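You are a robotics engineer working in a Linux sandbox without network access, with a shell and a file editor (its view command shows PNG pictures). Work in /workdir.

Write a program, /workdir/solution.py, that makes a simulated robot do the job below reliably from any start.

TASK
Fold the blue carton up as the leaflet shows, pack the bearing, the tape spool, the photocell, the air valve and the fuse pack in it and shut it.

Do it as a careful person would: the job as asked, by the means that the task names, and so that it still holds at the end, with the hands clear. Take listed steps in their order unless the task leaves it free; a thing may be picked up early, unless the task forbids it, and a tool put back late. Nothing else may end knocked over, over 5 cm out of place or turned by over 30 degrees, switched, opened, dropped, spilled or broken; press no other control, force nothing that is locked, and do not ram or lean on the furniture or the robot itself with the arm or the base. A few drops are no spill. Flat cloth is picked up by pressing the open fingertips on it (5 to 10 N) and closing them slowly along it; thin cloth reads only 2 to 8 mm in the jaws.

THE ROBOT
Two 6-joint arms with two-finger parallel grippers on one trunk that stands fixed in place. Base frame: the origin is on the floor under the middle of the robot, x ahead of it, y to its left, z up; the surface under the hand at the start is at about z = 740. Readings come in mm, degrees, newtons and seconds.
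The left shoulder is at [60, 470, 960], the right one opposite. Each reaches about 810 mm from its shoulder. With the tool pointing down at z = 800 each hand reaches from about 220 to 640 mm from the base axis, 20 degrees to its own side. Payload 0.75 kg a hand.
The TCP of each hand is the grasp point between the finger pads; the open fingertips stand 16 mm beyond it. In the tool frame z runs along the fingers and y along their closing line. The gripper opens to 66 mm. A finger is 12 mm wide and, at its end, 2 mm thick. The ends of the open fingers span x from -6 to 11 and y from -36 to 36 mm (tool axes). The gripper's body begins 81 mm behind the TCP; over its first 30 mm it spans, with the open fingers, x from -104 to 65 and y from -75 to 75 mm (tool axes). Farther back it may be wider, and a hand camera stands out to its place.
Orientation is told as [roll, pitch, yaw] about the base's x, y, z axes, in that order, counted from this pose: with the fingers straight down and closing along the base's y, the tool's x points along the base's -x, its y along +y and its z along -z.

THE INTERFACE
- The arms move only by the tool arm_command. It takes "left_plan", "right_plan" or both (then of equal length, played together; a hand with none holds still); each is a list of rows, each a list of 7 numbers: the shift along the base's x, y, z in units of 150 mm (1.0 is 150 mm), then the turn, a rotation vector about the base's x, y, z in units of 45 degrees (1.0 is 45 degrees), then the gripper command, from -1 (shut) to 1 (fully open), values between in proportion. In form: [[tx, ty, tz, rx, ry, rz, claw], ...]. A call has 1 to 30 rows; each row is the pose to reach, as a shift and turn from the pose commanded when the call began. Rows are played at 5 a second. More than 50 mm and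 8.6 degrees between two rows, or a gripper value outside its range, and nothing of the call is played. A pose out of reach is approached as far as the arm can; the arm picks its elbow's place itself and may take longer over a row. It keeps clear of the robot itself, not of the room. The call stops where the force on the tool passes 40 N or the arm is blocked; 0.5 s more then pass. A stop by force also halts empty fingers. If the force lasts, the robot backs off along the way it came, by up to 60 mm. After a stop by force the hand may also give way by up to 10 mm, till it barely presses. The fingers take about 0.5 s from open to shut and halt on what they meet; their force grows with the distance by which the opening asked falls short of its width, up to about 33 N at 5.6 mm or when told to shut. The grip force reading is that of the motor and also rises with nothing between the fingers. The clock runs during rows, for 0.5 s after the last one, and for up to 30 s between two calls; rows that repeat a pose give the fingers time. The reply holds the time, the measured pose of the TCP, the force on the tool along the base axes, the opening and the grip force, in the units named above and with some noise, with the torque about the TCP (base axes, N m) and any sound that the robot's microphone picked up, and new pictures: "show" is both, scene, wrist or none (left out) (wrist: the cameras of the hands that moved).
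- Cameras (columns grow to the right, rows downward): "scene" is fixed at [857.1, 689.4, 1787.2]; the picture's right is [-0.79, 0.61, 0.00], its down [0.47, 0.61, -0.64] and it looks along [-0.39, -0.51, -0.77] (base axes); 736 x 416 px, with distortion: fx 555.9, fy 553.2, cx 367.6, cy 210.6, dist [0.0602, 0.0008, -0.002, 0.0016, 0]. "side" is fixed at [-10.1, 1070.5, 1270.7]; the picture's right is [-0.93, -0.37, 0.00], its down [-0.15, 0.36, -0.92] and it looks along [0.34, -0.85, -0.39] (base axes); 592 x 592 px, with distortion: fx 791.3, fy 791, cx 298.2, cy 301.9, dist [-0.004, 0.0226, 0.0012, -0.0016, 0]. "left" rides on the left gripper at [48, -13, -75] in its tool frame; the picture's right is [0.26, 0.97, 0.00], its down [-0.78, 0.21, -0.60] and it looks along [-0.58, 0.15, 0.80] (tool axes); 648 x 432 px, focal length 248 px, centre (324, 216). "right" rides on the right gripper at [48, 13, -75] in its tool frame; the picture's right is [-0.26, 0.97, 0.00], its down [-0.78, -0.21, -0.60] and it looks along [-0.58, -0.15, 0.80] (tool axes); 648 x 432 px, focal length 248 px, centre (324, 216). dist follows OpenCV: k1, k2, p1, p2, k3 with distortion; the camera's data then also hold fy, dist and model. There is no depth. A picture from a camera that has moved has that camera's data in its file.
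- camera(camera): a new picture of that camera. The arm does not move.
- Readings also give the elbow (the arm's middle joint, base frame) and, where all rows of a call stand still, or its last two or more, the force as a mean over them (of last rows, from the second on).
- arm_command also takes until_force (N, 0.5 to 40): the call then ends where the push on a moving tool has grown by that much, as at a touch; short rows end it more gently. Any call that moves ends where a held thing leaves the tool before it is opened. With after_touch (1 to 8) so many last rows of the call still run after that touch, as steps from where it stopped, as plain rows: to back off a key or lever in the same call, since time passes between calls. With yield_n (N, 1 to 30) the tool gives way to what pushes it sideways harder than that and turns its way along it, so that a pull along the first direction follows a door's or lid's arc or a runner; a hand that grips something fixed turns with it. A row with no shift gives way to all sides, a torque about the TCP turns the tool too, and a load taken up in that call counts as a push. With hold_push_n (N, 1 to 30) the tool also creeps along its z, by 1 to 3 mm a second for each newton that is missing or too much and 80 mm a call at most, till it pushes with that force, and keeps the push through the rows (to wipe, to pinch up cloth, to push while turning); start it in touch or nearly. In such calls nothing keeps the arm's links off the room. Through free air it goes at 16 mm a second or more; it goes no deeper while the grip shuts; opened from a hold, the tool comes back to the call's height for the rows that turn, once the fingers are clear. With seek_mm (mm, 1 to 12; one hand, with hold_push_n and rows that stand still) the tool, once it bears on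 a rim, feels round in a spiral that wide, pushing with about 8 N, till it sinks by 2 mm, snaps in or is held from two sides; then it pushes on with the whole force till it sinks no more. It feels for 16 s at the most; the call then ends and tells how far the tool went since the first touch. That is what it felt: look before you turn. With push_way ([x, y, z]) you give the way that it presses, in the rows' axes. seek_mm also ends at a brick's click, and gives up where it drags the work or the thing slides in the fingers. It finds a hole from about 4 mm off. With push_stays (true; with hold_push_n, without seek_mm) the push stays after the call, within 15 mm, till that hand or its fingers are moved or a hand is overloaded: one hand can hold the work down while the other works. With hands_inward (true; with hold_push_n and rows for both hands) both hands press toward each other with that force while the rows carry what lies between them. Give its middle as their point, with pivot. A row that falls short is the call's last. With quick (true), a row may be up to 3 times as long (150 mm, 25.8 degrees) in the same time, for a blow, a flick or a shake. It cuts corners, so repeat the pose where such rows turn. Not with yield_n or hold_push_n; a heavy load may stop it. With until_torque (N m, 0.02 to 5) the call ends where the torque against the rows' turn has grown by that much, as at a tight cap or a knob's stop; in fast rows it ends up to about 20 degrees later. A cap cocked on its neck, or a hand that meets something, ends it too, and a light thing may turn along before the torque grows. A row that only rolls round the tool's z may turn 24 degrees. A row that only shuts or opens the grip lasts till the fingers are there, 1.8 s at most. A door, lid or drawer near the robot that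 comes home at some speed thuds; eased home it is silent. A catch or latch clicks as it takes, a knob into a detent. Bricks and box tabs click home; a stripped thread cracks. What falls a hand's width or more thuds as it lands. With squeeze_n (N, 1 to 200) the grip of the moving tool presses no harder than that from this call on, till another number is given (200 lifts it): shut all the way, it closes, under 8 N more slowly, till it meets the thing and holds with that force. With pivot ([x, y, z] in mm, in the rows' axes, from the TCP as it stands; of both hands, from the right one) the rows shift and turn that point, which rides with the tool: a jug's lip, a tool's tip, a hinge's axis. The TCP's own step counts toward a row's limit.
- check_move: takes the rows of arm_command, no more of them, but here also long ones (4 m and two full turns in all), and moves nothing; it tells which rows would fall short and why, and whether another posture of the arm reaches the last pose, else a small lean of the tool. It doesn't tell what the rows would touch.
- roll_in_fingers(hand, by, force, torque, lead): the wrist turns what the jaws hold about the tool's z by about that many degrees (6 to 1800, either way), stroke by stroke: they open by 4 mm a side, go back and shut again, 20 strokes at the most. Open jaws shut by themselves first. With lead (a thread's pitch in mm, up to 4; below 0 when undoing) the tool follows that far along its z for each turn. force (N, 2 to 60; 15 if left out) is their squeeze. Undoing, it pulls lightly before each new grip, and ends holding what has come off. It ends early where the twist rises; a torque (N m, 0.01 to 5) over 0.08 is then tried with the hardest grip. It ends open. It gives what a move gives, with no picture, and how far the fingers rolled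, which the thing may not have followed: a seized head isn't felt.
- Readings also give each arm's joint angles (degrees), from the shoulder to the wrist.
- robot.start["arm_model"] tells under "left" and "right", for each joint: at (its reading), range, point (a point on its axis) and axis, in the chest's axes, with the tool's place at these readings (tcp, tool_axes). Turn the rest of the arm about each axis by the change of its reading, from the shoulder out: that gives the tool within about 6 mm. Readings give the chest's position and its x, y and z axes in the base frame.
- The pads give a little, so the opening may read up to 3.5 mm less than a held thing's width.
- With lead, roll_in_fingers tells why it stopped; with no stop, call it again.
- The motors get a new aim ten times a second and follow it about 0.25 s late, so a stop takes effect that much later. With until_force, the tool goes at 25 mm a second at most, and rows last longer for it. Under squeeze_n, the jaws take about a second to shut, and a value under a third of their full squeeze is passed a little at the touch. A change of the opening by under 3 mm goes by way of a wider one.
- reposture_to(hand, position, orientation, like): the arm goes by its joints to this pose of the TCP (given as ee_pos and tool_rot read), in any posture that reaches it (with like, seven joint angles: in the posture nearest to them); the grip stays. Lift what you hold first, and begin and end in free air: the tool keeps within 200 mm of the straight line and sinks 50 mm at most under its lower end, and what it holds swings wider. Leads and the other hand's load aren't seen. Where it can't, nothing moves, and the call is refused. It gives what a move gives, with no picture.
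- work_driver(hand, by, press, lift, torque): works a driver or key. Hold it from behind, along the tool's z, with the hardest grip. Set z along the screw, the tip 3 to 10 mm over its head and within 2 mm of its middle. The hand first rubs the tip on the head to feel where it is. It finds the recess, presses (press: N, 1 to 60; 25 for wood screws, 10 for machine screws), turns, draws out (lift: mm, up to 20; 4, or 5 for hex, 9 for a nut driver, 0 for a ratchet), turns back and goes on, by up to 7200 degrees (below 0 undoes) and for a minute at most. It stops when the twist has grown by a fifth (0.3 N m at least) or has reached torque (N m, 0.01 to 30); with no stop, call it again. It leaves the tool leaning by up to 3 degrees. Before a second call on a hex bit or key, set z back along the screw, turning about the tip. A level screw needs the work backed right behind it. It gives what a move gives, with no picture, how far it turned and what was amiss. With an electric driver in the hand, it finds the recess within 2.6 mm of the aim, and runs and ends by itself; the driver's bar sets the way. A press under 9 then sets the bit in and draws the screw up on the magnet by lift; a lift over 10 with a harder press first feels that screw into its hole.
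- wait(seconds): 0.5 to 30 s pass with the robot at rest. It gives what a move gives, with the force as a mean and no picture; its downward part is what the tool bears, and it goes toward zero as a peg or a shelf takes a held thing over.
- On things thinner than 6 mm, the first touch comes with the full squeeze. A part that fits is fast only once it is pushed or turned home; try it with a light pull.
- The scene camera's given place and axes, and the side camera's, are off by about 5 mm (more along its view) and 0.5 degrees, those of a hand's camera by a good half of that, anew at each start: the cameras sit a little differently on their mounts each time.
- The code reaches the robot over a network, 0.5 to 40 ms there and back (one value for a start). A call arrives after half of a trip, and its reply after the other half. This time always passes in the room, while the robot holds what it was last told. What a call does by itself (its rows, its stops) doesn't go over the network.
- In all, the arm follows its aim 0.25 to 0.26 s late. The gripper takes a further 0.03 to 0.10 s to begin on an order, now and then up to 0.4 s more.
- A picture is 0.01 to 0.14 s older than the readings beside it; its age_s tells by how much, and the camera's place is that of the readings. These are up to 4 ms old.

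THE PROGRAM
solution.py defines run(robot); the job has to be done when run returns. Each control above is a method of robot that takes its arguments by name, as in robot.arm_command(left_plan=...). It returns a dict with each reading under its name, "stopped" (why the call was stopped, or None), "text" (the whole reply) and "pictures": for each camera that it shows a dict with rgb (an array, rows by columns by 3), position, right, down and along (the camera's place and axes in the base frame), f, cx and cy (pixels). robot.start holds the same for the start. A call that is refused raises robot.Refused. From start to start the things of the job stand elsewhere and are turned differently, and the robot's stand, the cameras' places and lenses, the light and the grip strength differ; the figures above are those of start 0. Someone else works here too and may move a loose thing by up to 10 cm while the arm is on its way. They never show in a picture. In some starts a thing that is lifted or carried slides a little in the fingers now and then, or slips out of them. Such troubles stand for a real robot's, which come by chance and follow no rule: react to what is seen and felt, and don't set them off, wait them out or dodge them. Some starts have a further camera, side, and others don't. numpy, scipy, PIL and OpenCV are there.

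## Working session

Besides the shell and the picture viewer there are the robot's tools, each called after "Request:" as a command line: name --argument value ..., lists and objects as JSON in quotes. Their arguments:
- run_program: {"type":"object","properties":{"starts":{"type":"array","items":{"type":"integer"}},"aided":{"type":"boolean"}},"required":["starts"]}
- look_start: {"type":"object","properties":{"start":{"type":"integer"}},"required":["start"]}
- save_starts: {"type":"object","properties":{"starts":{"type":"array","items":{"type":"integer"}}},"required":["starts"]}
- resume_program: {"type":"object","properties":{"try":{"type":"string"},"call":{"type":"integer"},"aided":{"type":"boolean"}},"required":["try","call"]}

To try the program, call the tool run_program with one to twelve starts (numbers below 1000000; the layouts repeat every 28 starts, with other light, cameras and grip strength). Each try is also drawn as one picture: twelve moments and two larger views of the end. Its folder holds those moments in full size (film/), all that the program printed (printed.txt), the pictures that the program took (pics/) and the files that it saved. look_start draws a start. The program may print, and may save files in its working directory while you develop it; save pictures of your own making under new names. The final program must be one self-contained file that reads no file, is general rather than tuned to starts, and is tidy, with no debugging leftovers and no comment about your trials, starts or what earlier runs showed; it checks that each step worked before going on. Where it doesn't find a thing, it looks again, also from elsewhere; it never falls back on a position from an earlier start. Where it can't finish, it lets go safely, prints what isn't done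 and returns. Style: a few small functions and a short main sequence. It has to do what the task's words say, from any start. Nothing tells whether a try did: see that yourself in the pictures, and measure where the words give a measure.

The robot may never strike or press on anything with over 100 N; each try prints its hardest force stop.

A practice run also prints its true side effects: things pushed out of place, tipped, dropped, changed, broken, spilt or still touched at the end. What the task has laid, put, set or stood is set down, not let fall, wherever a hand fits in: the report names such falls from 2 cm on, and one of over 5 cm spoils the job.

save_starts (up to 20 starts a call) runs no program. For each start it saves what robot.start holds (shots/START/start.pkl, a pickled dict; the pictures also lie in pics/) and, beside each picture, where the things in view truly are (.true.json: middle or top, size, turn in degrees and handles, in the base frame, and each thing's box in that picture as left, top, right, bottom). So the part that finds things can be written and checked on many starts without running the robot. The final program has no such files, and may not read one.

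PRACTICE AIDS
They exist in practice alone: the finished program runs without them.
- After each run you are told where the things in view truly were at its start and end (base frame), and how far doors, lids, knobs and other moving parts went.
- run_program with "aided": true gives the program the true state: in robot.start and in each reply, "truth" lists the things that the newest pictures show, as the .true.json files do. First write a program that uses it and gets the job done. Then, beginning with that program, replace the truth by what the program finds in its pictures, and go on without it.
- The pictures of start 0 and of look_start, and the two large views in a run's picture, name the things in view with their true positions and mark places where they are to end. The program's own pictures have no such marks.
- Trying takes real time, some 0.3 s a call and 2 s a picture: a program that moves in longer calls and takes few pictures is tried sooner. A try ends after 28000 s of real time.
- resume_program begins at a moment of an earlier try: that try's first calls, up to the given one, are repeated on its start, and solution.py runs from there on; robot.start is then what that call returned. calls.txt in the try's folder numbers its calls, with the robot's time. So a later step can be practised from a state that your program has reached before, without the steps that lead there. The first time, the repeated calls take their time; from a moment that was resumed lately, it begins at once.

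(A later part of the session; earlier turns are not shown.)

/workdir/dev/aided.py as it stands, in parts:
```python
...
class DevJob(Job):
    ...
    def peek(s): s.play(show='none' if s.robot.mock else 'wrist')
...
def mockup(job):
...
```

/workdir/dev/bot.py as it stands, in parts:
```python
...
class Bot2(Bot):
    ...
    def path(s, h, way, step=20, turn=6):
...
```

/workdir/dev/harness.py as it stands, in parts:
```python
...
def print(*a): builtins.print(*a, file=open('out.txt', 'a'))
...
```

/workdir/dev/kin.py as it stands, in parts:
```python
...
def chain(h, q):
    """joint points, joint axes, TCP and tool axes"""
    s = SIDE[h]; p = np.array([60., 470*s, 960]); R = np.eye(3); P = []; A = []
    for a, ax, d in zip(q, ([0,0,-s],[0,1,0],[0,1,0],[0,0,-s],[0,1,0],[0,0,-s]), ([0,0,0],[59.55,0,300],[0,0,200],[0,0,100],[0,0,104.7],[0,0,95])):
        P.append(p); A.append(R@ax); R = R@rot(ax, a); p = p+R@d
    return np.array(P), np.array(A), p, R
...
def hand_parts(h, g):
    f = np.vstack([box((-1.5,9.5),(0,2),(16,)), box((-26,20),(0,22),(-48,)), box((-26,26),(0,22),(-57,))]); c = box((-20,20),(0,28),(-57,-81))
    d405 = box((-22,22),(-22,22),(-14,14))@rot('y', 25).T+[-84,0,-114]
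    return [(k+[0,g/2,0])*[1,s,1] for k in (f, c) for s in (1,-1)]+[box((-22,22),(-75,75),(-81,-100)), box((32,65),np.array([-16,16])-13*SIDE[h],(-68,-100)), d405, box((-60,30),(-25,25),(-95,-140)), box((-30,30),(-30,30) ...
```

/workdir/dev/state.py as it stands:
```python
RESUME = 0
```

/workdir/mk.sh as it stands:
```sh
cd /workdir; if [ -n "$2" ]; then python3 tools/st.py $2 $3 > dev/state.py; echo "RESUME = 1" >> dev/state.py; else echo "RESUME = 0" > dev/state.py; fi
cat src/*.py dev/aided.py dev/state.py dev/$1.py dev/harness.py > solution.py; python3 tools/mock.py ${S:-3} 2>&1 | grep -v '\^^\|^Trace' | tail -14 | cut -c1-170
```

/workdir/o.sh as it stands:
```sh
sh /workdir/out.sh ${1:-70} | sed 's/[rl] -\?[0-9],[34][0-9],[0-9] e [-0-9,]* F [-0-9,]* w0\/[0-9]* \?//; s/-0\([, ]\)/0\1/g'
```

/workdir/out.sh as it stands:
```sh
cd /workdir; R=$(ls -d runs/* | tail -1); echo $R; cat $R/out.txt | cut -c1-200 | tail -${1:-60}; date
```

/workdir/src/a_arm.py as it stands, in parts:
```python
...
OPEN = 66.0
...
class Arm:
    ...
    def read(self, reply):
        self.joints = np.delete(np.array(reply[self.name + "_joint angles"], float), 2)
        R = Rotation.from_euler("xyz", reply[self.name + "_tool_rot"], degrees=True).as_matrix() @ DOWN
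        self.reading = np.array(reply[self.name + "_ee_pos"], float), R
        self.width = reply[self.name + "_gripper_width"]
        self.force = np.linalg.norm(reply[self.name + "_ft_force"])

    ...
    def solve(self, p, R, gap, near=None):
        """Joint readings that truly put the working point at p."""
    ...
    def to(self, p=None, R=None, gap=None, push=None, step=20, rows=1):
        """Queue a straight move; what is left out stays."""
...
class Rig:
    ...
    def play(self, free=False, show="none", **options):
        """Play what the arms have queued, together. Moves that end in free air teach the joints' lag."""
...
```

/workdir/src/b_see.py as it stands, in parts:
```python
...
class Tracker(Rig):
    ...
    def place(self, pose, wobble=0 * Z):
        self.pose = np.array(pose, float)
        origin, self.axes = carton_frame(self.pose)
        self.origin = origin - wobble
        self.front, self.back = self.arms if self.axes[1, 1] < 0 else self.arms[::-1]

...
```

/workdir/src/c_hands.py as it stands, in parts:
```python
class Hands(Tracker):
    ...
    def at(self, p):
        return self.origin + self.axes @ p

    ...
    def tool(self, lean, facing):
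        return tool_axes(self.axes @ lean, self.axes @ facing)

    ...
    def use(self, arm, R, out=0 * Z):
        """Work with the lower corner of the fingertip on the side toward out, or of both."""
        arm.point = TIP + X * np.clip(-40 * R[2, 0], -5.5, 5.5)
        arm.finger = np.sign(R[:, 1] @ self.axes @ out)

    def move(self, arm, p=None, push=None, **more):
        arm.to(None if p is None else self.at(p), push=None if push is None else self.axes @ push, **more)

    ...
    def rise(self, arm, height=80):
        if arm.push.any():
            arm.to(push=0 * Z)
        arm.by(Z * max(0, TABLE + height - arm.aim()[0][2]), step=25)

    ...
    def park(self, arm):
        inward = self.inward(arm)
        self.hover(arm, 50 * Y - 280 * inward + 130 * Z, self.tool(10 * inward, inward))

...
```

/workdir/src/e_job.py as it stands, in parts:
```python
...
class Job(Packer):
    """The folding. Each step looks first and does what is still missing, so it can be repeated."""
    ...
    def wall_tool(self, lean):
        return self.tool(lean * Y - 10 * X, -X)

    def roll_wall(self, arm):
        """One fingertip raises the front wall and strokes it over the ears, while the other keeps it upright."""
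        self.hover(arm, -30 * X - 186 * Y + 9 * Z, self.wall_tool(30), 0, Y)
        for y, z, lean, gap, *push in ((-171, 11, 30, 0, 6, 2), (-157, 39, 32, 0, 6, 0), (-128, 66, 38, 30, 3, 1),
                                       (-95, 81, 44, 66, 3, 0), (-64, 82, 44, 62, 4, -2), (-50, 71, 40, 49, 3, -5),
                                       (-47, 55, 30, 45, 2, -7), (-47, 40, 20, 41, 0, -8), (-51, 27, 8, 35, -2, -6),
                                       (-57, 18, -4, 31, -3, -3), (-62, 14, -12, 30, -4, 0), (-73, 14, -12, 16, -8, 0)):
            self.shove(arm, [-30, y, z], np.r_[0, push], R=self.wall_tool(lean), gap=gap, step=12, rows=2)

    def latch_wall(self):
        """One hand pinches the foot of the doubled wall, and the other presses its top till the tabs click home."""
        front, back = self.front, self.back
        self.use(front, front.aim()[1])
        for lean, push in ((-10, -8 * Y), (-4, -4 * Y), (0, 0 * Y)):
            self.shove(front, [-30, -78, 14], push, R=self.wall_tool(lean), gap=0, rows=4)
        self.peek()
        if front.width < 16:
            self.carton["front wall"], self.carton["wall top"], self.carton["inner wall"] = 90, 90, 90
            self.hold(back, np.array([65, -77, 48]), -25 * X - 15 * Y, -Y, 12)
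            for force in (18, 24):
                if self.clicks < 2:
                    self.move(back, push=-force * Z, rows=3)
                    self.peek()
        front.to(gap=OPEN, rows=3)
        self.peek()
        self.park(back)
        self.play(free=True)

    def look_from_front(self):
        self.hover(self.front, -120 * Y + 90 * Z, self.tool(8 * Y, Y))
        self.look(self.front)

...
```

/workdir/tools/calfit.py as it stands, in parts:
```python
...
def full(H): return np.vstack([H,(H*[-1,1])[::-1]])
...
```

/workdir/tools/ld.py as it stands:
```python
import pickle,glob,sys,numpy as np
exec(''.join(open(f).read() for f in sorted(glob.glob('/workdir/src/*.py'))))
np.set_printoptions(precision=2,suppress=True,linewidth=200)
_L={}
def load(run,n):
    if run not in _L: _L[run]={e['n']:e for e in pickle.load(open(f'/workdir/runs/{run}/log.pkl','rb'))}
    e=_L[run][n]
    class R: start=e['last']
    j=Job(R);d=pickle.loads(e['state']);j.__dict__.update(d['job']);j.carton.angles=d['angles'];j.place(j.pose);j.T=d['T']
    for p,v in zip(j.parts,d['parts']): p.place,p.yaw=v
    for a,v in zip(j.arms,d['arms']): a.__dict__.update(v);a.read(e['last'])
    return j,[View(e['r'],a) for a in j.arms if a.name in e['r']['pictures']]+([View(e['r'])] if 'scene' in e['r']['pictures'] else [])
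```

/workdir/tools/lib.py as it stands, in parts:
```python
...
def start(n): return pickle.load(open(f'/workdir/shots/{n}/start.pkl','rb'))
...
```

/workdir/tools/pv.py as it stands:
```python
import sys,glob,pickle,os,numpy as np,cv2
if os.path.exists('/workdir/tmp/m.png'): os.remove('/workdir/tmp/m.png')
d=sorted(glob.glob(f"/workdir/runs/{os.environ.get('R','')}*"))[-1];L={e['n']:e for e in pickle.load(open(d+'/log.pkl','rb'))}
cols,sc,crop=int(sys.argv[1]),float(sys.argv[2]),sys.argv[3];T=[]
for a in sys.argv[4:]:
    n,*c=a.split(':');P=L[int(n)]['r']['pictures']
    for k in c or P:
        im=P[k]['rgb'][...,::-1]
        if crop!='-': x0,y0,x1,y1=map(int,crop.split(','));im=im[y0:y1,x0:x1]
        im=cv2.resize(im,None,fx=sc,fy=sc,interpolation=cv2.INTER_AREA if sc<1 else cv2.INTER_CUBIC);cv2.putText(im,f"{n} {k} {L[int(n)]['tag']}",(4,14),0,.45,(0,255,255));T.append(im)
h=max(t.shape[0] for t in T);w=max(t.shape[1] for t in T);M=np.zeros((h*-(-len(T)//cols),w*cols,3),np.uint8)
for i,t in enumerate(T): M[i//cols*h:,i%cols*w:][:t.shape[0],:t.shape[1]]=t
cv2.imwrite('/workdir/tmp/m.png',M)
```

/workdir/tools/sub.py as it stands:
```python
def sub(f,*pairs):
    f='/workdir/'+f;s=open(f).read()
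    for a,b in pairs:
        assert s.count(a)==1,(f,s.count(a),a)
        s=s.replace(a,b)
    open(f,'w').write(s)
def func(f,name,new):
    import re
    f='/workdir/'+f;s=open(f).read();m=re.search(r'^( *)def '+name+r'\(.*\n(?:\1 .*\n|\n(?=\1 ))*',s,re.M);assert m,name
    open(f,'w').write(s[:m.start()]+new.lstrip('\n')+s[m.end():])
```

```bash
cd /workdir && cat > tools/clr.py <<'E'
import sys;sys.path[:0]=['/workdir/tools','/workdir/dev']
import kin,pickle
from scipy.optimize import nnls
exec(open('/workdir/tools/ld.py').read())
def dist(A,B):
    D=(A[:,None]-B[None]).reshape(-1,3);w=nnls(np.vstack([D.T,np.full(len(D),1e4)]),[0,0,0,1e4])[0];return np.linalg.norm(w@D)
class R0: start=pickle.load(open('/workdir/shots/3/start.pkl','rb'))
j=Job(R0);j.place([398,10,180])
def hand(arm,p,R,g):
    j.use(arm,R);q=arm.solve(j.at(np.array(p,float)),R,g);P,R=arm.chain(q)[2:]
    return q,[k@R.T+P for k in kin.hand_parts(arm.name,g)]
def clear(A,B): return min((round(dist(a,b)),i,k) for i,a in enumerate(A) for k,b in enumerate(B))
E
cat > tmp/c1.py <<'E'
exec(open('/workdir/tools/clr.py').read())
for fx,fl in ((-30,-10),(-45,0),(-60,0)):
  q,A=hand(j.front,[fx,-78,14],j.tool(fl*X,-X),9);print(fx,fl,q.round())
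  for bx in (70,):
    for lx,ly in ((-25,-15),(-30,-15),(-35,-10),(-25,-25)):
      o=[]
      for f in (-Y,-X,-X-Y):
        try: q,B=hand(j.back,[bx,-77,52],j.tool(lx*X+ly*Y,f),0);o.append((clear(A,B),q.round().astype(int)[[2,4,5]].tolist()))
        except Failed as e: o.append(str(e))
      print('  ',bx,lx,ly,*o)
E
python3 tmp/c1.py
```

```text
-30 -10 [48. 46. 76. -9. 52. 54.]
   70 -25 -15 ((23, 8, 4), [63, 47, -8]) ((0, 8, 6), [65, 46, 87]) ((11, 8, 6), [63, 47, 37])
   70 -30 -15 ((33, 8, 4), [64, 47, -2]) ((2, 8, 6), [67, 45, 95]) ((22, 5, 1), [64, 47, 43])
   70 -35 -10 ((38, 5, 1), [59, 54, 2]) ((18, 8, 6), [62, 53, 98]) ((28, 5, 1), [59, 54, 43])
   70 -25 -25 ((23, 8, 4), [75, 31, -7]) ((11, 8, 6), [77, 30, 92]) ((7, 8, 6), [75, 31, 42])
-45 0 [45. 52. 64.  0. 65. 45.]
   70 -25 -15 ((45, 5, 4), [63, 47, -8]) ((35, 8, 6), [65, 46, 87]) ((44, 5, 1), [63, 47, 37])
   70 -30 -15 ((53, 5, 4), [64, 47, -2]) ((48, 8, 6), [67, 45, 95]) ((49, 5, 1), [64, 47, 43])
   70 -35 -10 ((63, 5, 1), [59, 54, 2]) ((53, 5, 0), [62, 53, 98]) ((53, 5, 1), [59, 54, 43])
   70 -25 -25 ((43, 5, 4), [75, 31, -7]) ((34, 8, 6), [77, 30, 92]) ((42, 5, 1), [75, 31, 42])
-60 0 [44. 54. 59.  0. 67. 44.]
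   70 -25 -15 ((54, 5, 4), [63, 47, -8]) ((50, 8, 6), [65, 46, 87]) ((56, 5, 4), [63, 47, 37])
   70 -30 -15 ((64, 5, 4), [64, 47, -2]) ((63, 8, 6), [67, 45, 95]) ((64, 5, 1), [64, 47, 43])
   70 -35 -10 ((75, 5, 4), [59, 54, 2]) ((67, 5, 0), [62, 53, 98]) ((68, 5, 1), [59, 54, 43])
   70 -25 -25 ((52, 5, 4), [75, 31, -7]) ((48, 8, 6), [77, 30, 92]) ((57, 5, 1), [75, 31, 42])
```

```bash
cd /workdir && python3 - <<'E'
exec(open('tools/sub.py').read())
sub('src/e_job.py',("-30 * X - 186 * Y","-45 * X - 186 * Y"),("[-30, y, z]","[-45, y, z]"),("[-30, -78, 14]","[-45, -78, 14]"),("lean * Y - 10 * X, -X","lean * Y - 4 * X, -X"),("np.array([65, -77, 48]), -25 * X - 15 * Y","np.array([68, -77, 48]), -32 * X - 14 * Y"))
E
S=20 sh mk.sh i3; S=2 sh mk.sh i3 069_start30 84;  
```

```text
ok 72 calls 189 s
  fold_sides.fold.sweep.touch left limit (17, [32, 64, 49, 45, 57, -76])
  fold_front.latch_wall hands (0, (0, 5))
ok 94 calls 37 s
  fold_front.latch_wall hands (0, (5, 1))
```

```bash
cd /workdir && python3 - <<'E'
exec(open('tools/sub.py').read())
sub('src/e_job.py',("""        front.to(gap=OPEN, rows=3)
        self.peek()
        self.park(back)
        self.play(free=True)
""","""            self.rise(back)
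            self.move(back, [85, 60, 90], step=40)
            self.peek()
        front.to(gap=OPEN, rows=3)
"""))
E
S=20 sh mk.sh i3; S=2 sh mk.sh i3 069_start30 84;  
```

```text
ok 71 calls 185 s
  fold_sides.fold.sweep.touch left limit (17, [32, 64, 49, 45, 57, -76])
ok 93 calls 34 s
```

Request:
resume_program --try "069_start30" --call 84 --aided true

```text
start 30: the program ran to its end; ended at 397 s after 43 calls; force stops 0; side effects: none; picture: runs/070_start30/film.png
truly, at the start (base frame, mm): blue carton middle [472.0, -19.0, 741.0], turned 176.0 degrees; bearing middle [397.0, 380.0, 749.0], turned 101.0 degrees; blue carton inside top [472.0, -21.0, 743.0], turned 176.0 degrees; tape spool middle [360.0, 251.0, 749.0], turned -11.0 degrees; photocell middle [446.0, 300.0, 749.0], turned 140.0 degrees; air valve middle [291.0, -270.0, 750.0], turned 82.0 degrees; fuse pack middle [600.0, -373.0, 749.0], turned -105.0 degrees; blue carton right back ear middle [344.0, -115.0, 741.0], turned to 0.0 degrees (shut 90.0, open 0.0); blue carton right lid wing middle [347.0, -220.0, 741.0], turned to 0.0 degrees (shut 90.0, open 0.0); blue carton right side middle [351.0, -10.0, 741.0], turned to 0.0 degrees (shut 90.0, open 0.0); blue carton back wall middle [464.0, -124.0, 741.0], turned to -0.0 degrees (shut 90.0, open 0.0); blue carton right front ear middle [359.0, 97.0, 741.0], turned to -0.0 degrees (shut 90.0, open 0.0); blue carton lid middle [457.0, -225.0, 741.0], turned to 0.0 degrees (shut 90.0, open 0.0); blue carton inner wall middle [483.0, 141.0, 741.0], turned to 0.0 degrees (shut 90.0, open 0.0); blue carton wall top middle [481.0, 114.0, 741.0], turned to -0.0 degrees (shut 90.0, open 0.0); blue carton front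 wall middle [479.0, 87.0, 741.0], turned to -0.0 degrees (shut 90.0, open 0.0)
truly, at the end (base frame, mm): blue carton middle [414.0, 17.0, 742.0], turned -179.0 degrees; bearing middle [397.0, 380.0, 749.0], turned 101.0 degrees; blue carton inside top [414.0, 15.0, 743.0], turned -179.0 degrees; tape spool middle [360.0, 251.0, 749.0], turned -11.0 degrees; photocell middle [446.0, 300.0, 749.0], turned 140.0 degrees; air valve middle [331.0, -398.0, 750.0], turned 81.0 degrees; fuse pack middle [600.0, -373.0, 749.0], turned -105.0 degrees; blue carton inner wall middle [413.0, 107.0, 796.0], turned to 70.4 degrees (shut 90.0, open 0.0); blue carton wall top middle [412.0, 128.0, 783.0], turned to 33.4 degrees (shut 90.0, open 0.0); blue carton right back ear middle [347.0, -63.0, 765.0], turned to 90.1 degrees (shut 90.0, open 0.0); blue carton front wall middle [413.0, 113.0, 761.0], turned to 52.3 degrees (shut 90.0, open 0.0); blue carton right side middle [319.0, 15.0, 766.0], turned to 91.9 degrees (shut 90.0, open 0.0); blue carton right front ear middle [346.0, 94.0, 765.0], turned to 89.7 degrees (shut 90.0, open 0.0); blue carton left front ear middle [480.0, 97.0, 765.0], turned to 87.6 degrees (shut 90.0, open 0.0); blue carton back wall middle [416.0, -89.0, 742.0], turned to -0.0 degrees (shut 90.0, open 0.0); blue carton left side middle [511.0, 18.0, 766.0], turned to 90.2 degrees (shut 90.0, open 0.0)
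truly, parts that move: blue carton right back ear turns from 90 (shut) to 0 (open) degrees: 0 at the start, -78.8 to 172 on the way, 90.1 at the end; blue carton right lid wing turns from 90 (shut) to 0 (open) degrees: 0 at the start, 0 to 0.2 on the way, 0.2 at the end; blue carton right side turns from 90 (shut) to 0 (open) degrees: 0 at the start, 0 to 161.3 on the way, 91.9 at the end; blue carton back wall turns from 90 (shut) to 0 (open) degrees: -0 at the start, -0.4 to 0.5 on the way, -0 at the end; blue carton right front ear turns from 90 (shut) to 0 (open) degrees: -0 at the start, -78.9 to 170.4 on the way, 89.7 at the end; blue carton lid turns from 90 (shut) to 0 (open) degrees: 0 at the start, -0.2 to 0 on the way, -0.1 at the end; blue carton inner wall turns from 90 (shut) to 0 (open) degrees: 0 at the start, 0 to 122.3 on the way, 70.4 at the end; blue carton wall top turns from 90 (shut) to 0 (open) degrees: -0 at the start, -0 to 59.3 on the way, 33.4 at the end
```

```bash
cd /workdir && sh o.sh 50 | cut -c1-150
```

```text
runs/070_start30
88 right_side l 69,-124,76 e -1,0,0 F -5,6,-2 w66/0
88 FIT l ok (223, 215) pose 398,12,181 err -2,0,0 wob 0,0,-1 ns 94/92
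88 STEP 5 fold the front wall over them 269.8
89 fold l 0,-188,72 e 0,1,0 F 1,-2,2 w66/0
89 FIT l ok (127, 128) pose 399,11,181 err -1,-1,0 wob 0,0,0 fw -1/0 wt -1/0
90 touch l 2,-189,2 e 2,0,1 F 4,-4,16 w65/0
91 sweep l 2,-182,2 e 2,1,0 F 7,-18,5 w66/0
92 sweep l 2,-159,45 e 1,2,1 F 0,-7,1 w63/3 [400, 13, 741, -179, 0] iw=37 wt=23
93 fold l 0,-189,72 e 0,0,0 F 2,-1,3 w66/0 iw=14 wt=6
93 FIT l ok (122, 121) pose 399,11,181 err -1,-2,0 wob 0,0,0 fw -2/0 wt 20/6
94 latch_wall l -44,-65,40 e  F 1,-2,5 w45/1
95 latch_wall l -43,-78,16 e 2,0,2 F -5,6,0 w8/24 [401, 13, 741, -180, 0] lfe=90 iw=122 fw=91 wt=57
96 hold r 68,-76,93 e 0,1,0 F 1,3,2 w0/19
97 hold r 70,-79,52 e 2,-2,0 F 0,-2,16 w0/19
98 latch_wall r 70,-79,52 e 2,-2,0 F 1,1,21 w0/19 [406, 12, 742, -178, 0] rfe=90 iw=120 wt=59
99 latch_wall r 70,-79,51 e 2,-2,-1 F -1,-3,27 w0/19 [406, 12, 743, -178, 1]
100 latch_wall r 85,61,87 e 0,1,-3 F -2,-7,-4 w0/19 [405, 12, 743, -178, 0]
101 look_from_front l -1,-119,90 e -1,1,0 F 5,-5,1 w66/0 [406, 12, 742, -179, 0] iw=69 wt=33 fw=52 lfe=87
101 FIT l ok (214, 208) pose 404,12,181 err -2,0,0 wob -1,0,-1 fw 52/52 wt 81/33 iw 21/69
102 hold_base l 1,-231,129 e 1,-1,-1 F -1,1,4 w66/0
103 hold r 3,42,41 e 3,2,-4 F 4,4,3 w0/19
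104 hold 
105 latch_wall l -41,-136,56 e  F -2,0,-4 w23/0
106 latch_wall l -44,-78,16 e  F -6,11,0 w8/24
107 latch_wall l -44,-78,15 e 1,0,1 F -9,9,0 w8/23 [408, 14, 741, -179, 0] lfe=90 iw=121 fw=91 wt=58
108 hold r 67,-78,94 e -1,-1,1 F 1,2,2 w0/19
109 hold r 70,-79,51 e 2,-2,-1 F 2,3,15 w0/19
110 latch_wall r 70,-79,51 e 2,-2,-1 F -2,-7,23 w0/19 [410, 13, 743, -178, 1]
111 latch_wall r 70,-79,51 e 2,-2,-1 F -1,-3,28 w0/19
112 latch_wall r 85,59,88 e 0,-1,-2 F -3,-7,-3 w0/19 [410, 13, 743, -178, 0]
113 look_from_front l 0,-119,90 e 0,1,0 F 6,-6,2 w66/0 [411, 15, 742, -179, 0] iw=70 wt=33 fw=52 lfe=88
113 FIT l ok (210, 207) pose 407,14,181 err -4,-1,0 wob 0,0,0 fw 51/52 wt 88/33 iw 18/70
114 hold_base l 0,-230,130 e 0,0,0 F 0,0,3 w66/0
115 hold r 0,42,44 e 0,2,-1 F 2,1,3 w0/19
116 hold 
117 latch_wall l -42,-135,56 e  F -3,2,-5 w23/0
118 latch_wall l -44,-80,15 e  F -6,10,0 w8/24
119 latch_wall l -44,-80,15 e 1,-2,1 F -6,7,0 w8/24 [411, 17, 741, -179, 0] lfe=90 iw=121 fw=91 wt=58
120 hold r 68,-78,93 e 0,-1,0 F 3,12,1 w0/18
121 hold r 69,-79,51 e 1,-2,-1 F 1,1,15 w0/19
122 latch_wall r 69,-79,51 e 1,-2,-1 F -2,-4,22 w0/19 [413, 15, 742, -178, 0]
123 latch_wall r 70,-79,51 e 2,-2,-1 F -1,-4,27 w0/18
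124 latch_wall r 83,58,90 e -2,-2,0 F -3,-8,-2 w0/18 [412, 15, 742, -178, 0]
125 look_from_front l 1,-119,90 e 1,1,0 F 5,-7,0 w66/0 [414, 17, 742, -179, 0] iw=70 wt=33 fw=52 lfe=88
125 FIT l ok (233, 226) pose 410,16,181 err -4,-1,0 wob 0,0,0 fw 51/52 wt 97/33 iw 11/70
Could not fold the front wall over them: the tabs do not click home
126 let_go l 4,-117,120 e 0,1,0 F -1,0,-4 w66/0
127 let_go r 88,61,118 e 0,1,-2 F 0,0,-5 w66/0
GAVE UP
clock 396.7
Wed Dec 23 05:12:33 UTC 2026
```

```bash
cd /workdir && python3 - <<'E'
exec(open('tools/sub.py').read())
sub('src/e_job.py',("np.array([68, -77, 48])","np.array([68, -70, 48])"))
E
cat > dev/i4.py <<'E'
def main(j):
    if j.robot.mock: mockup(j)
    j.latch_wall(); j.look_from_front()
E
S=2 sh mk.sh i4 070_start30 95;  
```

```text
ok 100 calls 15 s
```

Request:
resume_program --try "070_start30" --call 95 --aided true

```text
start 30: the program ran to its end; ended at 316 s after 7 calls; force stops 0; side effects: none; picture: runs/071_start30/film.png
truly, at the start (base frame, mm): blue carton middle [472.0, -19.0, 741.0], turned 176.0 degrees; bearing middle [397.0, 380.0, 749.0], turned 101.0 degrees; blue carton inside top [472.0, -21.0, 743.0], turned 176.0 degrees; tape spool middle [360.0, 251.0, 749.0], turned -11.0 degrees; photocell middle [446.0, 300.0, 749.0], turned 140.0 degrees; air valve middle [291.0, -270.0, 750.0], turned 82.0 degrees; fuse pack middle [600.0, -373.0, 749.0], turned -105.0 degrees; blue carton right back ear middle [344.0, -115.0, 741.0], turned to 0.0 degrees (shut 90.0, open 0.0); blue carton right lid wing middle [347.0, -220.0, 741.0], turned to 0.0 degrees (shut 90.0, open 0.0); blue carton right side middle [351.0, -10.0, 741.0], turned to 0.0 degrees (shut 90.0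, open 0.0); blue carton back wall middle [464.0, -124.0, 741.0], turned to -0.0 degrees (shut 90.0, open 0.0); blue carton right front ear middle [359.0, 97.0, 741.0], turned to -0.0 degrees (shut 90.0, open 0.0); blue carton lid middle [457.0, -225.0, 741.0], turned to 0.0 degrees (shut 90.0, open 0.0); blue carton inner wall middle [483.0, 141.0, 741.0], turned to 0.0 degrees (shut 90.0, open 0.0); blue carton wall top middle [481.0, 114.0, 741.0], turned to -0.0 degrees (shut 90.0, open 0.0); blue carton front wall middle [479.0, 87.0, 741.0], turned to -0.0 degrees (shut 90.0, open 0.0)
truly, at the end (base frame, mm): blue carton middle [406.0, 15.0, 742.0], turned -180.0 degrees; bearing middle [397.0, 380.0, 749.0], turned 101.0 degrees; blue carton inside top [406.0, 13.0, 743.0], turned -180.0 degrees; tape spool middle [360.0, 251.0, 749.0], turned -11.0 degrees; photocell middle [446.0, 300.0, 749.0], turned 140.0 degrees; air valve middle [331.0, -398.0, 750.0], turned 81.0 degrees; fuse pack middle [600.0, -373.0, 749.0], turned -105.0 degrees; blue carton inner wall middle [405.0, 105.0, 796.0], turned to 69.3 degrees (shut 90.0, open 0.0); blue carton wall top middle [405.0, 126.0, 783.0], turned to 33.7 degrees (shut 90.0, open 0.0); blue carton right back ear middle [338.0, -64.0, 765.0], turned to 90.4 degrees (shut 90.0, open 0.0); blue carton front wall middle [405.0, 111.0, 761.0], turned to 52.2 degrees (shut 90.0, open 0.0); blue carton right side middle [310.0, 14.0, 766.0], turned to 91.8 degrees (shut 90.0, open 0.0); blue carton right front ear middle [339.0, 93.0, 765.0], turned to 89.8 degrees (shut 90.0, open 0.0); blue carton left front ear middle [473.0, 95.0, 766.0], turned to 87.0 degrees (shut 90.0, open 0.0); blue carton back wall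 middle [406.0, -91.0, 742.0], turned to -0.0 degrees (shut 90.0, open 0.0); blue carton left side middle [503.0, 15.0, 766.0], turned to 89.6 degrees (shut 90.0, open 0.0)
truly, parts that move: blue carton right back ear turns from 90 (shut) to 0 (open) degrees: 0 at the start, 0 to 90.6 on the way, 90.4 at the end; blue carton right lid wing turns from 90 (shut) to 0 (open) degrees: 0 at the start, 0 to 0 on the way, 0 at the end; blue carton right side turns from 90 (shut) to 0 (open) degrees: 0 at the start, 0 to 92 on the way, 91.8 at the end; blue carton back wall turns from 90 (shut) to 0 (open) degrees: -0 at the start, -0.2 to 0.1 on the way, -0 at the end; blue carton right front ear turns from 90 (shut) to 0 (open) degrees: -0 at the start, -0 to 96 on the way, 89.8 at the end; blue carton lid turns from 90 (shut) to 0 (open) degrees: 0 at the start, 0 to 0 on the way, 0 at the end; blue carton inner wall turns from 90 (shut) to 0 (open) degrees: 0 at the start, 0 to 122.3 on the way, 69.3 at the end; blue carton wall top turns from 90 (shut) to 0 (open) degrees: -0 at the start, -0 to 60.4 on the way, 33.7 at the end
```

```bash
cd /workdir && sh o.sh 50 | cut -c1-150
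```

```text
runs/071_start30
96 latch_wall l -44,-78,15 e 1,0,1 F -9,9,0 w8/24 [402, 12, 741, 180, 0] lfe=90 iw=121 fw=91 wt=59
97 hold r 68,-69,92 e 0,1,-1 F 2,7,2 w0/19
98 hold r 67,-70,55 e -1,0,3 F 1,4,18 w0/19
99 latch_wall r 67,-71,55 e -1,-1,3 F 0,0,24 w0/19 [405, 14, 743, -179, 1] rfe=90
100 latch_wall r 67,-71,55 e -1,-1,3 F 0,-4,30 w0/19 iw=119 wt=60
101 latch_wall r 82,60,91 e -3,0,1 F -3,-7,-3 w0/18 [405, 14, 742, -179, 0]
102 look_from_front l 0,-120,90 e 0,0,0 F 6,-6,1 w66/0 [406, 15, 742, -180, 0] iw=69 wt=34 fw=52 lfe=87
102 FIT l ok (244, 235) pose 402,13,180 err -4,-2,0 wob 0,0,-1 fw 51/52 wt 90/34 iw 19/69
clock 315.6
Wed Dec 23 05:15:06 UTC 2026
```

```bash
cd /workdir && cat > dev/i4.py <<'E'
def main(j):
    if j.robot.mock: mockup(j)
    f = j.front
    for z in (14, 30, 30):
        j.move(f, gap=14, rows=3); j.move(f, [-45, -78, z], R=j.wall_tool(4), push=0*Z, rows=3); j.peek()
        j.move(f, gap=0, rows=3); j.peek()
        for lean in (-5, -12):
            j.move(f, R=j.wall_tool(lean), push=-8*Z, rows=3); j.peek()
E
S=2 sh mk.sh i4 070_start30 95;  
```

```text
ok 107 calls 15 s
   hands (12, (4, 6))
```

Request:
resume_program --try "070_start30" --call 95 --aided true

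```text
start 30: the program ran to its end; ended at 316 s after 12 calls; force stops 0; side effects: kit box is still touched; kit box front is still touched; kit box inner is still touched; picture: runs/072_start30/film.png
truly, at the start (base frame, mm): blue carton middle [472.0, -19.0, 741.0], turned 176.0 degrees; bearing middle [397.0, 380.0, 749.0], turned 101.0 degrees; blue carton inside top [472.0, -21.0, 743.0], turned 176.0 degrees; tape spool middle [360.0, 251.0, 749.0], turned -11.0 degrees; photocell middle [446.0, 300.0, 749.0], turned 140.0 degrees; air valve middle [291.0, -270.0, 750.0], turned 82.0 degrees; fuse pack middle [600.0, -373.0, 749.0], turned -105.0 degrees; blue carton right back ear middle [344.0, -115.0, 741.0], turned to 0.0 degrees (shut 90.0, open 0.0); blue carton right lid wing middle [347.0, -220.0, 741.0], turned to 0.0 degrees (shut 90.0, open 0.0); blue carton right side middle [351.0, -10.0, 741.0], turned to 0.0 degrees (shut 90.0, open 0.0); blue carton back wall middle [464.0, -124.0, 741.0], turned to -0.0 degrees (shut 90.0, open 0.0); blue carton right front ear middle [359.0, 97.0, 741.0], turned to -0.0 degrees (shut 90.0, open 0.0); blue carton lid middle [457.0, -225.0, 741.0], turned to 0.0 degrees (shut 90.0, open 0.0); blue carton inner wall middle [483.0, 141.0, 741.0], turned to 0.0 degrees (shut 90.0, open 0.0); blue carton wall top middle [481.0, 114.0, 741.0], turned to -0.0 degrees (shut 90.0, open 0.0); blue carton front wall middle [479.0, 87.0, 741.0], turned to -0.0 degrees (shut 90.0, open 0.0)
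truly, at the end (base frame, mm): blue carton middle [402.0, 12.0, 741.0], turned 180.0 degrees; bearing middle [397.0, 380.0, 749.0], turned 101.0 degrees; blue carton inside top [402.0, 10.0, 743.0], turned 180.0 degrees; tape spool middle [360.0, 251.0, 749.0], turned -11.0 degrees; photocell middle [446.0, 300.0, 749.0], turned 140.0 degrees; air valve middle [331.0, -398.0, 750.0], turned 81.0 degrees; fuse pack middle [600.0, -373.0, 749.0], turned -105.0 degrees; blue carton inner wall middle [402.0, 87.0, 769.0], turned to 120.0 degrees (shut 90.0, open 0.0); blue carton wall top middle [402.0, 90.0, 791.0], turned to 59.4 degrees (shut 90.0, open 0.0); blue carton front wall middle [402.0, 93.0, 766.0], turned to 90.6 degrees (shut 90.0, open 0.0); blue carton back wall middle [402.0, -94.0, 741.0], turned to 0.2 degrees (shut 90.0, open 0.0); blue carton right back ear middle [333.0, -66.0, 764.0], turned to 90.5 degrees (shut 90.0, open 0.0); blue carton left back ear middle [471.0, -67.0, 765.0], turned to 87.8 degrees (shut 90.0, open 0.0); blue carton left side middle [499.0, 12.0, 766.0], turned to 90.2 degrees (shut 90.0, open 0.0); blue carton right side middle [307.0, 12.0, 766.0], turned to 91.9 degrees (shut 90.0, open 0.0); blue carton right front ear middle [336.0, 90.0, 765.0], turned to 90.0 degrees (shut 90.0, open 0.0)
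truly, parts that move: blue carton right back ear turns from 90 (shut) to 0 (open) degrees: 0 at the start, 0 to 90.6 on the way, 90.5 at the end; blue carton right lid wing turns from 90 (shut) to 0 (open) degrees: 0 at the start, 0 to 0 on the way, 0 at the end; blue carton right side turns from 90 (shut) to 0 (open) degrees: 0 at the start, 0 to 91.9 on the way, 91.9 at the end; blue carton back wall turns from 90 (shut) to 0 (open) degrees: -0 at the start, -0 to 0.2 on the way, 0.2 at the end; blue carton right front ear turns from 90 (shut) to 0 (open) degrees: -0 at the start, -0 to 90 on the way, 90 at the end; blue carton lid turns from 90 (shut) to 0 (open) degrees: 0 at the start, 0 to 0 on the way, 0 at the end; blue carton inner wall turns from 90 (shut) to 0 (open) degrees: 0 at the start, 0 to 124.3 on the way, 120 at the end; blue carton wall top turns from 90 (shut) to 0 (open) degrees: -0 at the start, -0 to 59.4 on the way, 59.4 at the end
```

```bash
cd /workdir && sh o.sh 50 | cut -c1-150
```

```text
runs/072_start30
96 main l -43,-75,16 e 2,3,2 F -8,9,0 w14/3 [401, 13, 741, -180, 0] lfe=90 iw=124 fw=90 wt=46
97 main l -42,-78,16 e 3,0,2 F -2,2,-1 w9/22 wt=53
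98 main l -42,-79,15 e 3,-1,1 F 11,-11,18 w9/20 iw=121 wt=58
99 main l -43,-79,15 e 2,-1,1 F 12,-13,16 w12/24 [402, 12, 741, -180, 0]
100 main l -39,-76,24 e 6,2,-6 F -9,12,-7 w15/3 [401, 13, 741, -179, 0] wt=46
101 main l -39,-78,25 e 6,0,-5 F -3,6,-10 w9/24 iw=124 wt=52
102 main l -39,-78,24 e 6,0,-6 F 11,-11,10 w9/23 [401, 13, 741, -180, 0] iw=121 wt=58
103 main l -40,-79,24 e 5,-1,-6 F 9,-11,7 w11/24 [402, 12, 741, -180, 0]
104 main l -39,-75,26 e 6,3,-4 F -8,11,1 w15/3 wt=48 iw=119
105 main l -39,-77,26 e 6,1,-4 F -5,7,-3 w9/19 [402, 12, 742, -180, 0] wt=53 iw=124
106 main l -39,-78,25 e 6,0,-5 F 11,-10,10 w9/18 [402, 12, 741, -180, 0] wt=58 iw=121
107 main l -40,-78,25 e 5,0,-5 F 13,-13,9 w11/24 [402, 12, 741, 180, 0]
clock 315.9
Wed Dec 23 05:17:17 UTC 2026
```

```bash
cd /workdir && cat > tmp/c2.py <<'E'
import pickle,glob
for d in sorted(glob.glob('/workdir/runs/0[4-7]*/log.pkl')):
    run=d.split('/')[-2]
    if int(run[:3])<40: continue
    try: L=pickle.load(open(d,'rb'))
    except Exception: continue
    T={};k=0
    for e in L:
        for t in e['r'].get('truth',[]) or []: T[t['name'][12:]]=t.get('now')
        if e['r']['pictures'] and (T.get('wall top') or 0)+(T.get('inner wall') or 0)>176 and k<1 and e['n']>0:
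            k+=1;print(run,e['n'],e['tag'],*(f"{''.join(w[0] for w in n.split())}={T.get(n)}" for n in ('front wall','wall top','inner wall','right side','left side','right front ear','left front ear')))
E
python3 tmp/c2.py; R=071 python3 tools/pv.py 2 1 - 100:right 96:left 96:right 97:right
```

```text
040_start3 136 main fw=89.5 wt=79.1 iw=99.9 rs=89.7 ls=89.4 rfe=None lfe=89.6
041_start3 137 main fw=89.6 wt=79.1 iw=99.9 rs=89.7 ls=89.4 rfe=None lfe=89.6
042_start3 125 look fw=89.5 wt=79.0 iw=99.9 rs=89.7 ls=89.5 rfe=None lfe=None
044_start3 128 up fw=89.5 wt=79.0 iw=99.9 rs=89.7 ls=89.5 rfe=None lfe=89.6
045_start3 128 up fw=89.5 wt=79.0 iw=99.9 rs=89.7 ls=89.5 rfe=None lfe=89.6
046_start3 138 close fw=90.3 wt=79.1 iw=99.9 rs=89.7 ls=89.4 rfe=None lfe=None
060_start20 77 latch_wall fw=90.6 wt=58.0 iw=121.3 rs=87.8 ls=80.6 rfe=90.0 lfe=90.0
060_start3 80 latch_wall fw=90.6 wt=57.7 iw=121.6 rs=88.1 ls=76.7 rfe=90.0 lfe=90.0
060_start8 98 latch_wall fw=90.6 wt=58.1 iw=121.2 rs=88.0 ls=88.8 rfe=90.0 lfe=90.0
061_start3 81 main fw=90.6 wt=58.5 iw=120.9 rs=88.1 ls=None rfe=90.0 lfe=90.0
065_start3 92 roll_wall fw=90.4 wt=68.5 iw=111.5 rs=91.6 ls=90.5 rfe=89.9 lfe=89.9
066_start3 85 pinch_wall fw=89.9 wt=75.8 iw=104.5 rs=91.4 ls=90.5 rfe=89.6 lfe=89.6
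067_start3 126 raise_back fw=89.4 wt=89.4 iw=89.8 rs=91.2 ls=89.9 rfe=89.6 lfe=89.6
068_start3 133 spot fw=89.4 wt=89.3 iw=89.8 rs=91.2 ls=89.9 rfe=None lfe=None
069_start29 102 pinch_wall fw=90.5 wt=61.1 iw=118.4 rs=91.7 ls=90.2 rfe=89.9 lfe=89.9
069_start30 99 pinch_wall fw=90.2 wt=65.0 iw=114.8 rs=91.8 ls=90.4 rfe=89.8 lfe=89.8
069_start33 119 pinch_wall fw=90.5 wt=60.5 iw=119.0 rs=91.8 ls=90.3 rfe=90.0 lfe=90.0
070_start30 95 latch_wall fw=90.6 wt=56.8 iw=122.3 rs=91.9 ls=89.6 rfe=96.0 lfe=90.0
071_start30 96 latch_wall fw=90.6 wt=58.8 iw=120.6 rs=91.9 ls=89.6 rfe=None lfe=90.0
072_start30 97 main fw=90.6 wt=53.0 iw=123.9 rs=91.9 ls=89.7 rfe=None lfe=90.0Traceback (most recent call last):
  File "/workdir/tools/pv.py", line 8, in <module>
    im=P[k]['rgb'][...,::-1]
       ~^^^
KeyError: 'right'
```

View /workdir/tmp/m.png

```text
The path /workdir/tmp/m.png does not exist. Please provide a valid path.
```

```bash
cd /workdir && cat > dev/i4.py <<'E'
def main(j):
    if j.robot.mock: mockup(j)
    f, b = j.front, j.back
    def pk():
        if not f.rows: f.to()
        j.peek()
    j.move(b, push=-24*Z, rows=3); pk()
    for g in (14, 7):
        j.move(f, gap=g); f.to(rows=3); pk()
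    j.move(f, R=j.wall_tool(-6), rows=3); pk()
    j.move(b, push=-30*Z, rows=3); pk()
    j.move(f, gap=20); f.to(rows=3); pk()
    j.move(f, gap=0); f.to(rows=3); pk()
E
S=2 sh mk.sh i4 071_start30 98;  
```

```text
ok 105 calls 8 s
```

Request:
resume_program --try "071_start30" --call 98 --aided true

```text
start 30: the program ran to its end; ended at 316 s after 7 calls; force stops 0; side effects: kit box front is still touched; kit box roll is still touched; kit box inner is still touched; picture: runs/073_start30/film.png
truly, at the start (base frame, mm): blue carton middle [472.0, -19.0, 741.0], turned 176.0 degrees; bearing middle [397.0, 380.0, 749.0], turned 101.0 degrees; blue carton inside top [472.0, -21.0, 743.0], turned 176.0 degrees; tape spool middle [360.0, 251.0, 749.0], turned -11.0 degrees; photocell middle [446.0, 300.0, 749.0], turned 140.0 degrees; air valve middle [291.0, -270.0, 750.0], turned 82.0 degrees; fuse pack middle [600.0, -373.0, 749.0], turned -105.0 degrees; blue carton right back ear middle [344.0, -115.0, 741.0], turned to 0.0 degrees (shut 90.0, open 0.0); blue carton right lid wing middle [347.0, -220.0, 741.0], turned to 0.0 degrees (shut 90.0, open 0.0); blue carton right side middle [351.0, -10.0, 741.0], turned to 0.0 degrees (shut 90.0, open 0.0); blue carton back wall middle [464.0, -124.0, 741.0], turned to -0.0 degrees (shut 90.0, open 0.0); blue carton right front ear middle [359.0, 97.0, 741.0], turned to -0.0 degrees (shut 90.0, open 0.0); blue carton lid middle [457.0, -225.0, 741.0], turned to 0.0 degrees (shut 90.0, open 0.0); blue carton inner wall middle [483.0, 141.0, 741.0], turned to 0.0 degrees (shut 90.0, open 0.0); blue carton wall top middle [481.0, 114.0, 741.0], turned to -0.0 degrees (shut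 90.0, open 0.0); blue carton front wall middle [479.0, 87.0, 741.0], turned to -0.0 degrees (shut 90.0, open 0.0)
truly, at the end (base frame, mm): blue carton middle [404.0, 13.0, 741.0], turned 180.0 degrees; bearing middle [397.0, 380.0, 749.0], turned 101.0 degrees; blue carton inside top [404.0, 12.0, 743.0], turned 180.0 degrees; tape spool middle [360.0, 251.0, 749.0], turned -11.0 degrees; photocell middle [446.0, 300.0, 749.0], turned 140.0 degrees; air valve middle [331.0, -398.0, 750.0], turned 81.0 degrees; fuse pack middle [600.0, -373.0, 749.0], turned -105.0 degrees; blue carton right front ear middle [338.0, 92.0, 765.0], turned to 89.6 degrees (shut 90.0, open 0.0); blue carton inner wall middle [404.0, 89.0, 768.0], turned to 110.0 degrees (shut 90.0, open 0.0); blue carton front wall middle [404.0, 95.0, 766.0], turned to 90.0 degrees (shut 90.0, open 0.0); blue carton wall top middle [404.0, 92.0, 791.0], turned to 70.1 degrees (shut 90.0, open 0.0); blue carton right side middle [308.0, 14.0, 766.0], turned to 91.7 degrees (shut 90.0, open 0.0); blue carton left side middle [501.0, 13.0, 766.0], turned to 89.7 degrees (shut 90.0, open 0.0); blue carton left back ear middle [474.0, -66.0, 766.0], turned to 87.6 degrees (shut 90.0, open 0.0); blue carton right back ear middle [335.0, -64.0, 765.0], turned to 90.5 degrees (shut 90.0, open 0.0); blue carton back wall middle [404.0, -92.0, 742.0], turned to -0.0 degrees (shut 90.0, open 0.0)
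truly, parts that move: blue carton right back ear turns from 90 (shut) to 0 (open) degrees: 0 at the start, 0 to 90.6 on the way, 90.5 at the end; blue carton right lid wing turns from 90 (shut) to 0 (open) degrees: 0 at the start, 0 to 0 on the way, 0 at the end; blue carton right side turns from 90 (shut) to 0 (open) degrees: 0 at the start, 0 to 91.9 on the way, 91.7 at the end; blue carton back wall turns from 90 (shut) to 0 (open) degrees: -0 at the start, -0 to 0.1 on the way, -0 at the end; blue carton right front ear turns from 90 (shut) to 0 (open) degrees: -0 at the start, -0 to 90 on the way, 89.6 at the end; blue carton lid turns from 90 (shut) to 0 (open) degrees: 0 at the start, 0 to 0 on the way, 0 at the end; blue carton inner wall turns from 90 (shut) to 0 (open) degrees: 0 at the start, 0 to 122.3 on the way, 110 at the end; blue carton wall top turns from 90 (shut) to 0 (open) degrees: -0 at the start, -0 to 71.6 on the way, 70.1 at the end
```

```bash
cd /workdir && sh o.sh 50 | cut -c1-150
```

```text
runs/073_start30
99 pk r 67,-71,55 e -1,-1,3 F 0,-3,30 w0/19 l -46,-80,15 e -1,-2,1 F -6,5,-1 w8/24 [405, 14, 743, -179, 1] rfe=90 wt=60
100 pk l -46,-79,15 e -1,-1,1 F -4,4,-4 w14/0 [405, 15, 742, -179, 0] iw=102 fw=89 wt=72
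101 pk l -46,-80,16 e -1,-2,2 F -4,3,0 w12/13 [406, 15, 742, -179, 0] iw=105 wt=70
102 pk l -46,-80,15 e -1,-2,1 F 11,-12,7 w13/16 [406, 15, 741, -179, 0]
103 pk r 67,-71,54 e -1,-1,2 F 0,2,35 w0/19 l -46,-80,15 e -1,-2,1 F 9,-12,6 w12/16 [405, 15, 741, -179, 0]
104 pk l -46,-78,15 e -1,0,1 F 5,-5,2 w21/0
105 pk l -47,-79,15 e -2,-1,1 F 7,-8,4 w9/24 [404, 13, 741, 180, 0] iw=110
clock 315.9
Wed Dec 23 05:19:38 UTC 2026
```

```bash
cd /workdir && cat > dev/i4.py <<'E'
def main(j):
    if j.robot.mock: mockup(j)
    f, b = j.front, j.back
    def pk():
        if not f.rows: f.to()
        j.peek()
    j.move(b, push=-24*Z, rows=3); pk()
    for k in range(2):
        for g in (5, 6, 7, 8, 9, 12, 0):
            j.move(f, gap=g); f.to(rows=2); pk()
E
S=2 sh mk.sh i4 071_start30 98;  
```

```text
ok 113 calls 16 s
```

Request:
resume_program --try "071_start30" --call 98 --aided true

```text
start 30: the program ran to its end; ended at 324 s after 15 calls; force stops 0; side effects: kit box front is still touched; kit box roll is still touched; kit box inner is still touched; picture: runs/074_start30/film.png
truly, at the start (base frame, mm): blue carton middle [472.0, -19.0, 741.0], turned 176.0 degrees; bearing middle [397.0, 380.0, 749.0], turned 101.0 degrees; blue carton inside top [472.0, -21.0, 743.0], turned 176.0 degrees; tape spool middle [360.0, 251.0, 749.0], turned -11.0 degrees; photocell middle [446.0, 300.0, 749.0], turned 140.0 degrees; air valve middle [291.0, -270.0, 750.0], turned 82.0 degrees; fuse pack middle [600.0, -373.0, 749.0], turned -105.0 degrees; blue carton right back ear middle [344.0, -115.0, 741.0], turned to 0.0 degrees (shut 90.0, open 0.0); blue carton right lid wing middle [347.0, -220.0, 741.0], turned to 0.0 degrees (shut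 90.0, open 0.0); blue carton right side middle [351.0, -10.0, 741.0], turned to 0.0 degrees (shut 90.0, open 0.0); blue carton back wall middle [464.0, -124.0, 741.0], turned to -0.0 degrees (shut 90.0, open 0.0); blue carton right front ear middle [359.0, 97.0, 741.0], turned to -0.0 degrees (shut 90.0, open 0.0); blue carton lid middle [457.0, -225.0, 741.0], turned to 0.0 degrees (shut 90.0, open 0.0); blue carton inner wall middle [483.0, 141.0, 741.0], turned to 0.0 degrees (shut 90.0, open 0.0); blue carton wall top middle [481.0, 114.0, 741.0], turned to -0.0 degrees (shut 90.0, open 0.0); blue carton front wall middle [479.0, 87.0, 741.0], turned to -0.0 degrees (shut 90.0, open 0.0)
truly, at the end (base frame, mm): blue carton middle [405.0, 15.0, 742.0], turned -179.0 degrees; bearing middle [397.0, 380.0, 749.0], turned 101.0 degrees; blue carton inside top [405.0, 13.0, 743.0], turned -179.0 degrees; tape spool middle [360.0, 251.0, 749.0], turned -11.0 degrees; photocell middle [446.0, 300.0, 749.0], turned 140.0 degrees; air valve middle [331.0, -398.0, 750.0], turned 81.0 degrees; fuse pack middle [600.0, -373.0, 749.0], turned -105.0 degrees; blue carton right front ear middle [337.0, 92.0, 765.0], turned to 89.6 degrees (shut 90.0, open 0.0); blue carton inner wall middle [404.0, 90.0, 768.0], turned to 110.2 degrees (shut 90.0, open 0.0); blue carton front wall middle [404.0, 96.0, 766.0], turned to 90.0 degrees (shut 90.0, open 0.0); blue carton wall top middle [404.0, 93.0, 791.0], turned to 69.9 degrees (shut 90.0, open 0.0); blue carton right side middle [309.0, 14.0, 766.0], turned to 91.8 degrees (shut 90.0, open 0.0); blue carton left side middle [501.0, 16.0, 766.0], turned to 89.7 degrees (shut 90.0, open 0.0); blue carton right back ear middle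 [337.0, -64.0, 765.0], turned to 90.5 degrees (shut 90.0, open 0.0); blue carton left back ear middle [475.0, -64.0, 766.0], turned to 87.7 degrees (shut 90.0, open 0.0); blue carton back wall middle [406.0, -91.0, 742.0], turned to -0.3 degrees (shut 90.0, open 0.0)
truly, parts that move: blue carton right back ear turns from 90 (shut) to 0 (open) degrees: 0 at the start, 0 to 90.6 on the way, 90.5 at the end; blue carton right lid wing turns from 90 (shut) to 0 (open) degrees: 0 at the start, 0 to 0 on the way, 0 at the end; blue carton right side turns from 90 (shut) to 0 (open) degrees: 0 at the start, 0 to 91.9 on the way, 91.8 at the end; blue carton back wall turns from 90 (shut) to 0 (open) degrees: -0 at the start, -0.3 to 0.1 on the way, -0.3 at the end; blue carton right front ear turns from 90 (shut) to 0 (open) degrees: -0 at the start, -0 to 90 on the way, 89.6 at the end; blue carton lid turns from 90 (shut) to 0 (open) degrees: 0 at the start, 0 to 0 on the way, 0 at the end; blue carton inner wall turns from 90 (shut) to 0 (open) degrees: 0 at the start, 0 to 122.3 on the way, 110.2 at the end; blue carton wall top turns from 90 (shut) to 0 (open) degrees: -0 at the start, -0 to 71.1 on the way, 69.9 at the end
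```

```bash
cd /workdir && sh o.sh 50 | cut -c1-150
```

```text
runs/074_start30
99 pk r 67,-71,55 e -1,-1,3 F 0,-3,30 w0/19 l -46,-80,15 e -1,-2,1 F -6,5,-1 w8/24 [405, 14, 743, -179, 1] rfe=90 wt=60
100 pk l -46,-80,15 e -1,-2,1 F -8,7,-1 w8/13 [405, 15, 743, -179, 1] iw=119
101 pk l -46,-80,15 e -1,-2,1 F -6,6,0 w9/10 [405, 15, 742, -179, 1] iw=115 wt=64
102 pk l -46,-80,15 e -1,-2,1 F -6,6,0 w9/7 [405, 15, 742, -179, 0] iw=111 wt=69
103 pk l -46,-80,15 e -1,-2,1 F -6,6,0 w9/4 iw=110 wt=70
104 pk l -46,-80,15 e -1,-2,1 F -6,6,0 w10/5 iw=108
105 pk l -45,-80,15 e 0,-2,1 F -6,7,-4 w12/0
106 pk l -45,-81,15 e 0,-3,1 F -3,3,-1 w8/24 iw=110
107 pk l -45,-81,16 e 0,-3,2 F -3,2,0 w8/13
108 pk l -45,-81,16 e 0,-3,2 F -3,2,0 w9/10
109 pk l -45,-81,16 e 0,-3,2 F -2,2,-1 w9/8
110 pk l -45,-81,16 e 0,-3,2 F -2,3,0 w9/3 iw=109
111 pk l -45,-81,16 e 0,-3,2 F -1,3,1 w10/5
112 pk l -45,-80,17 e 0,-2,3 F 1,-3,-3 w12/0
113 pk l -45,-80,18 e 0,-2,4 F -1,2,0 w8/24 iw=110
clock 324.0
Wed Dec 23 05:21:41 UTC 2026
```

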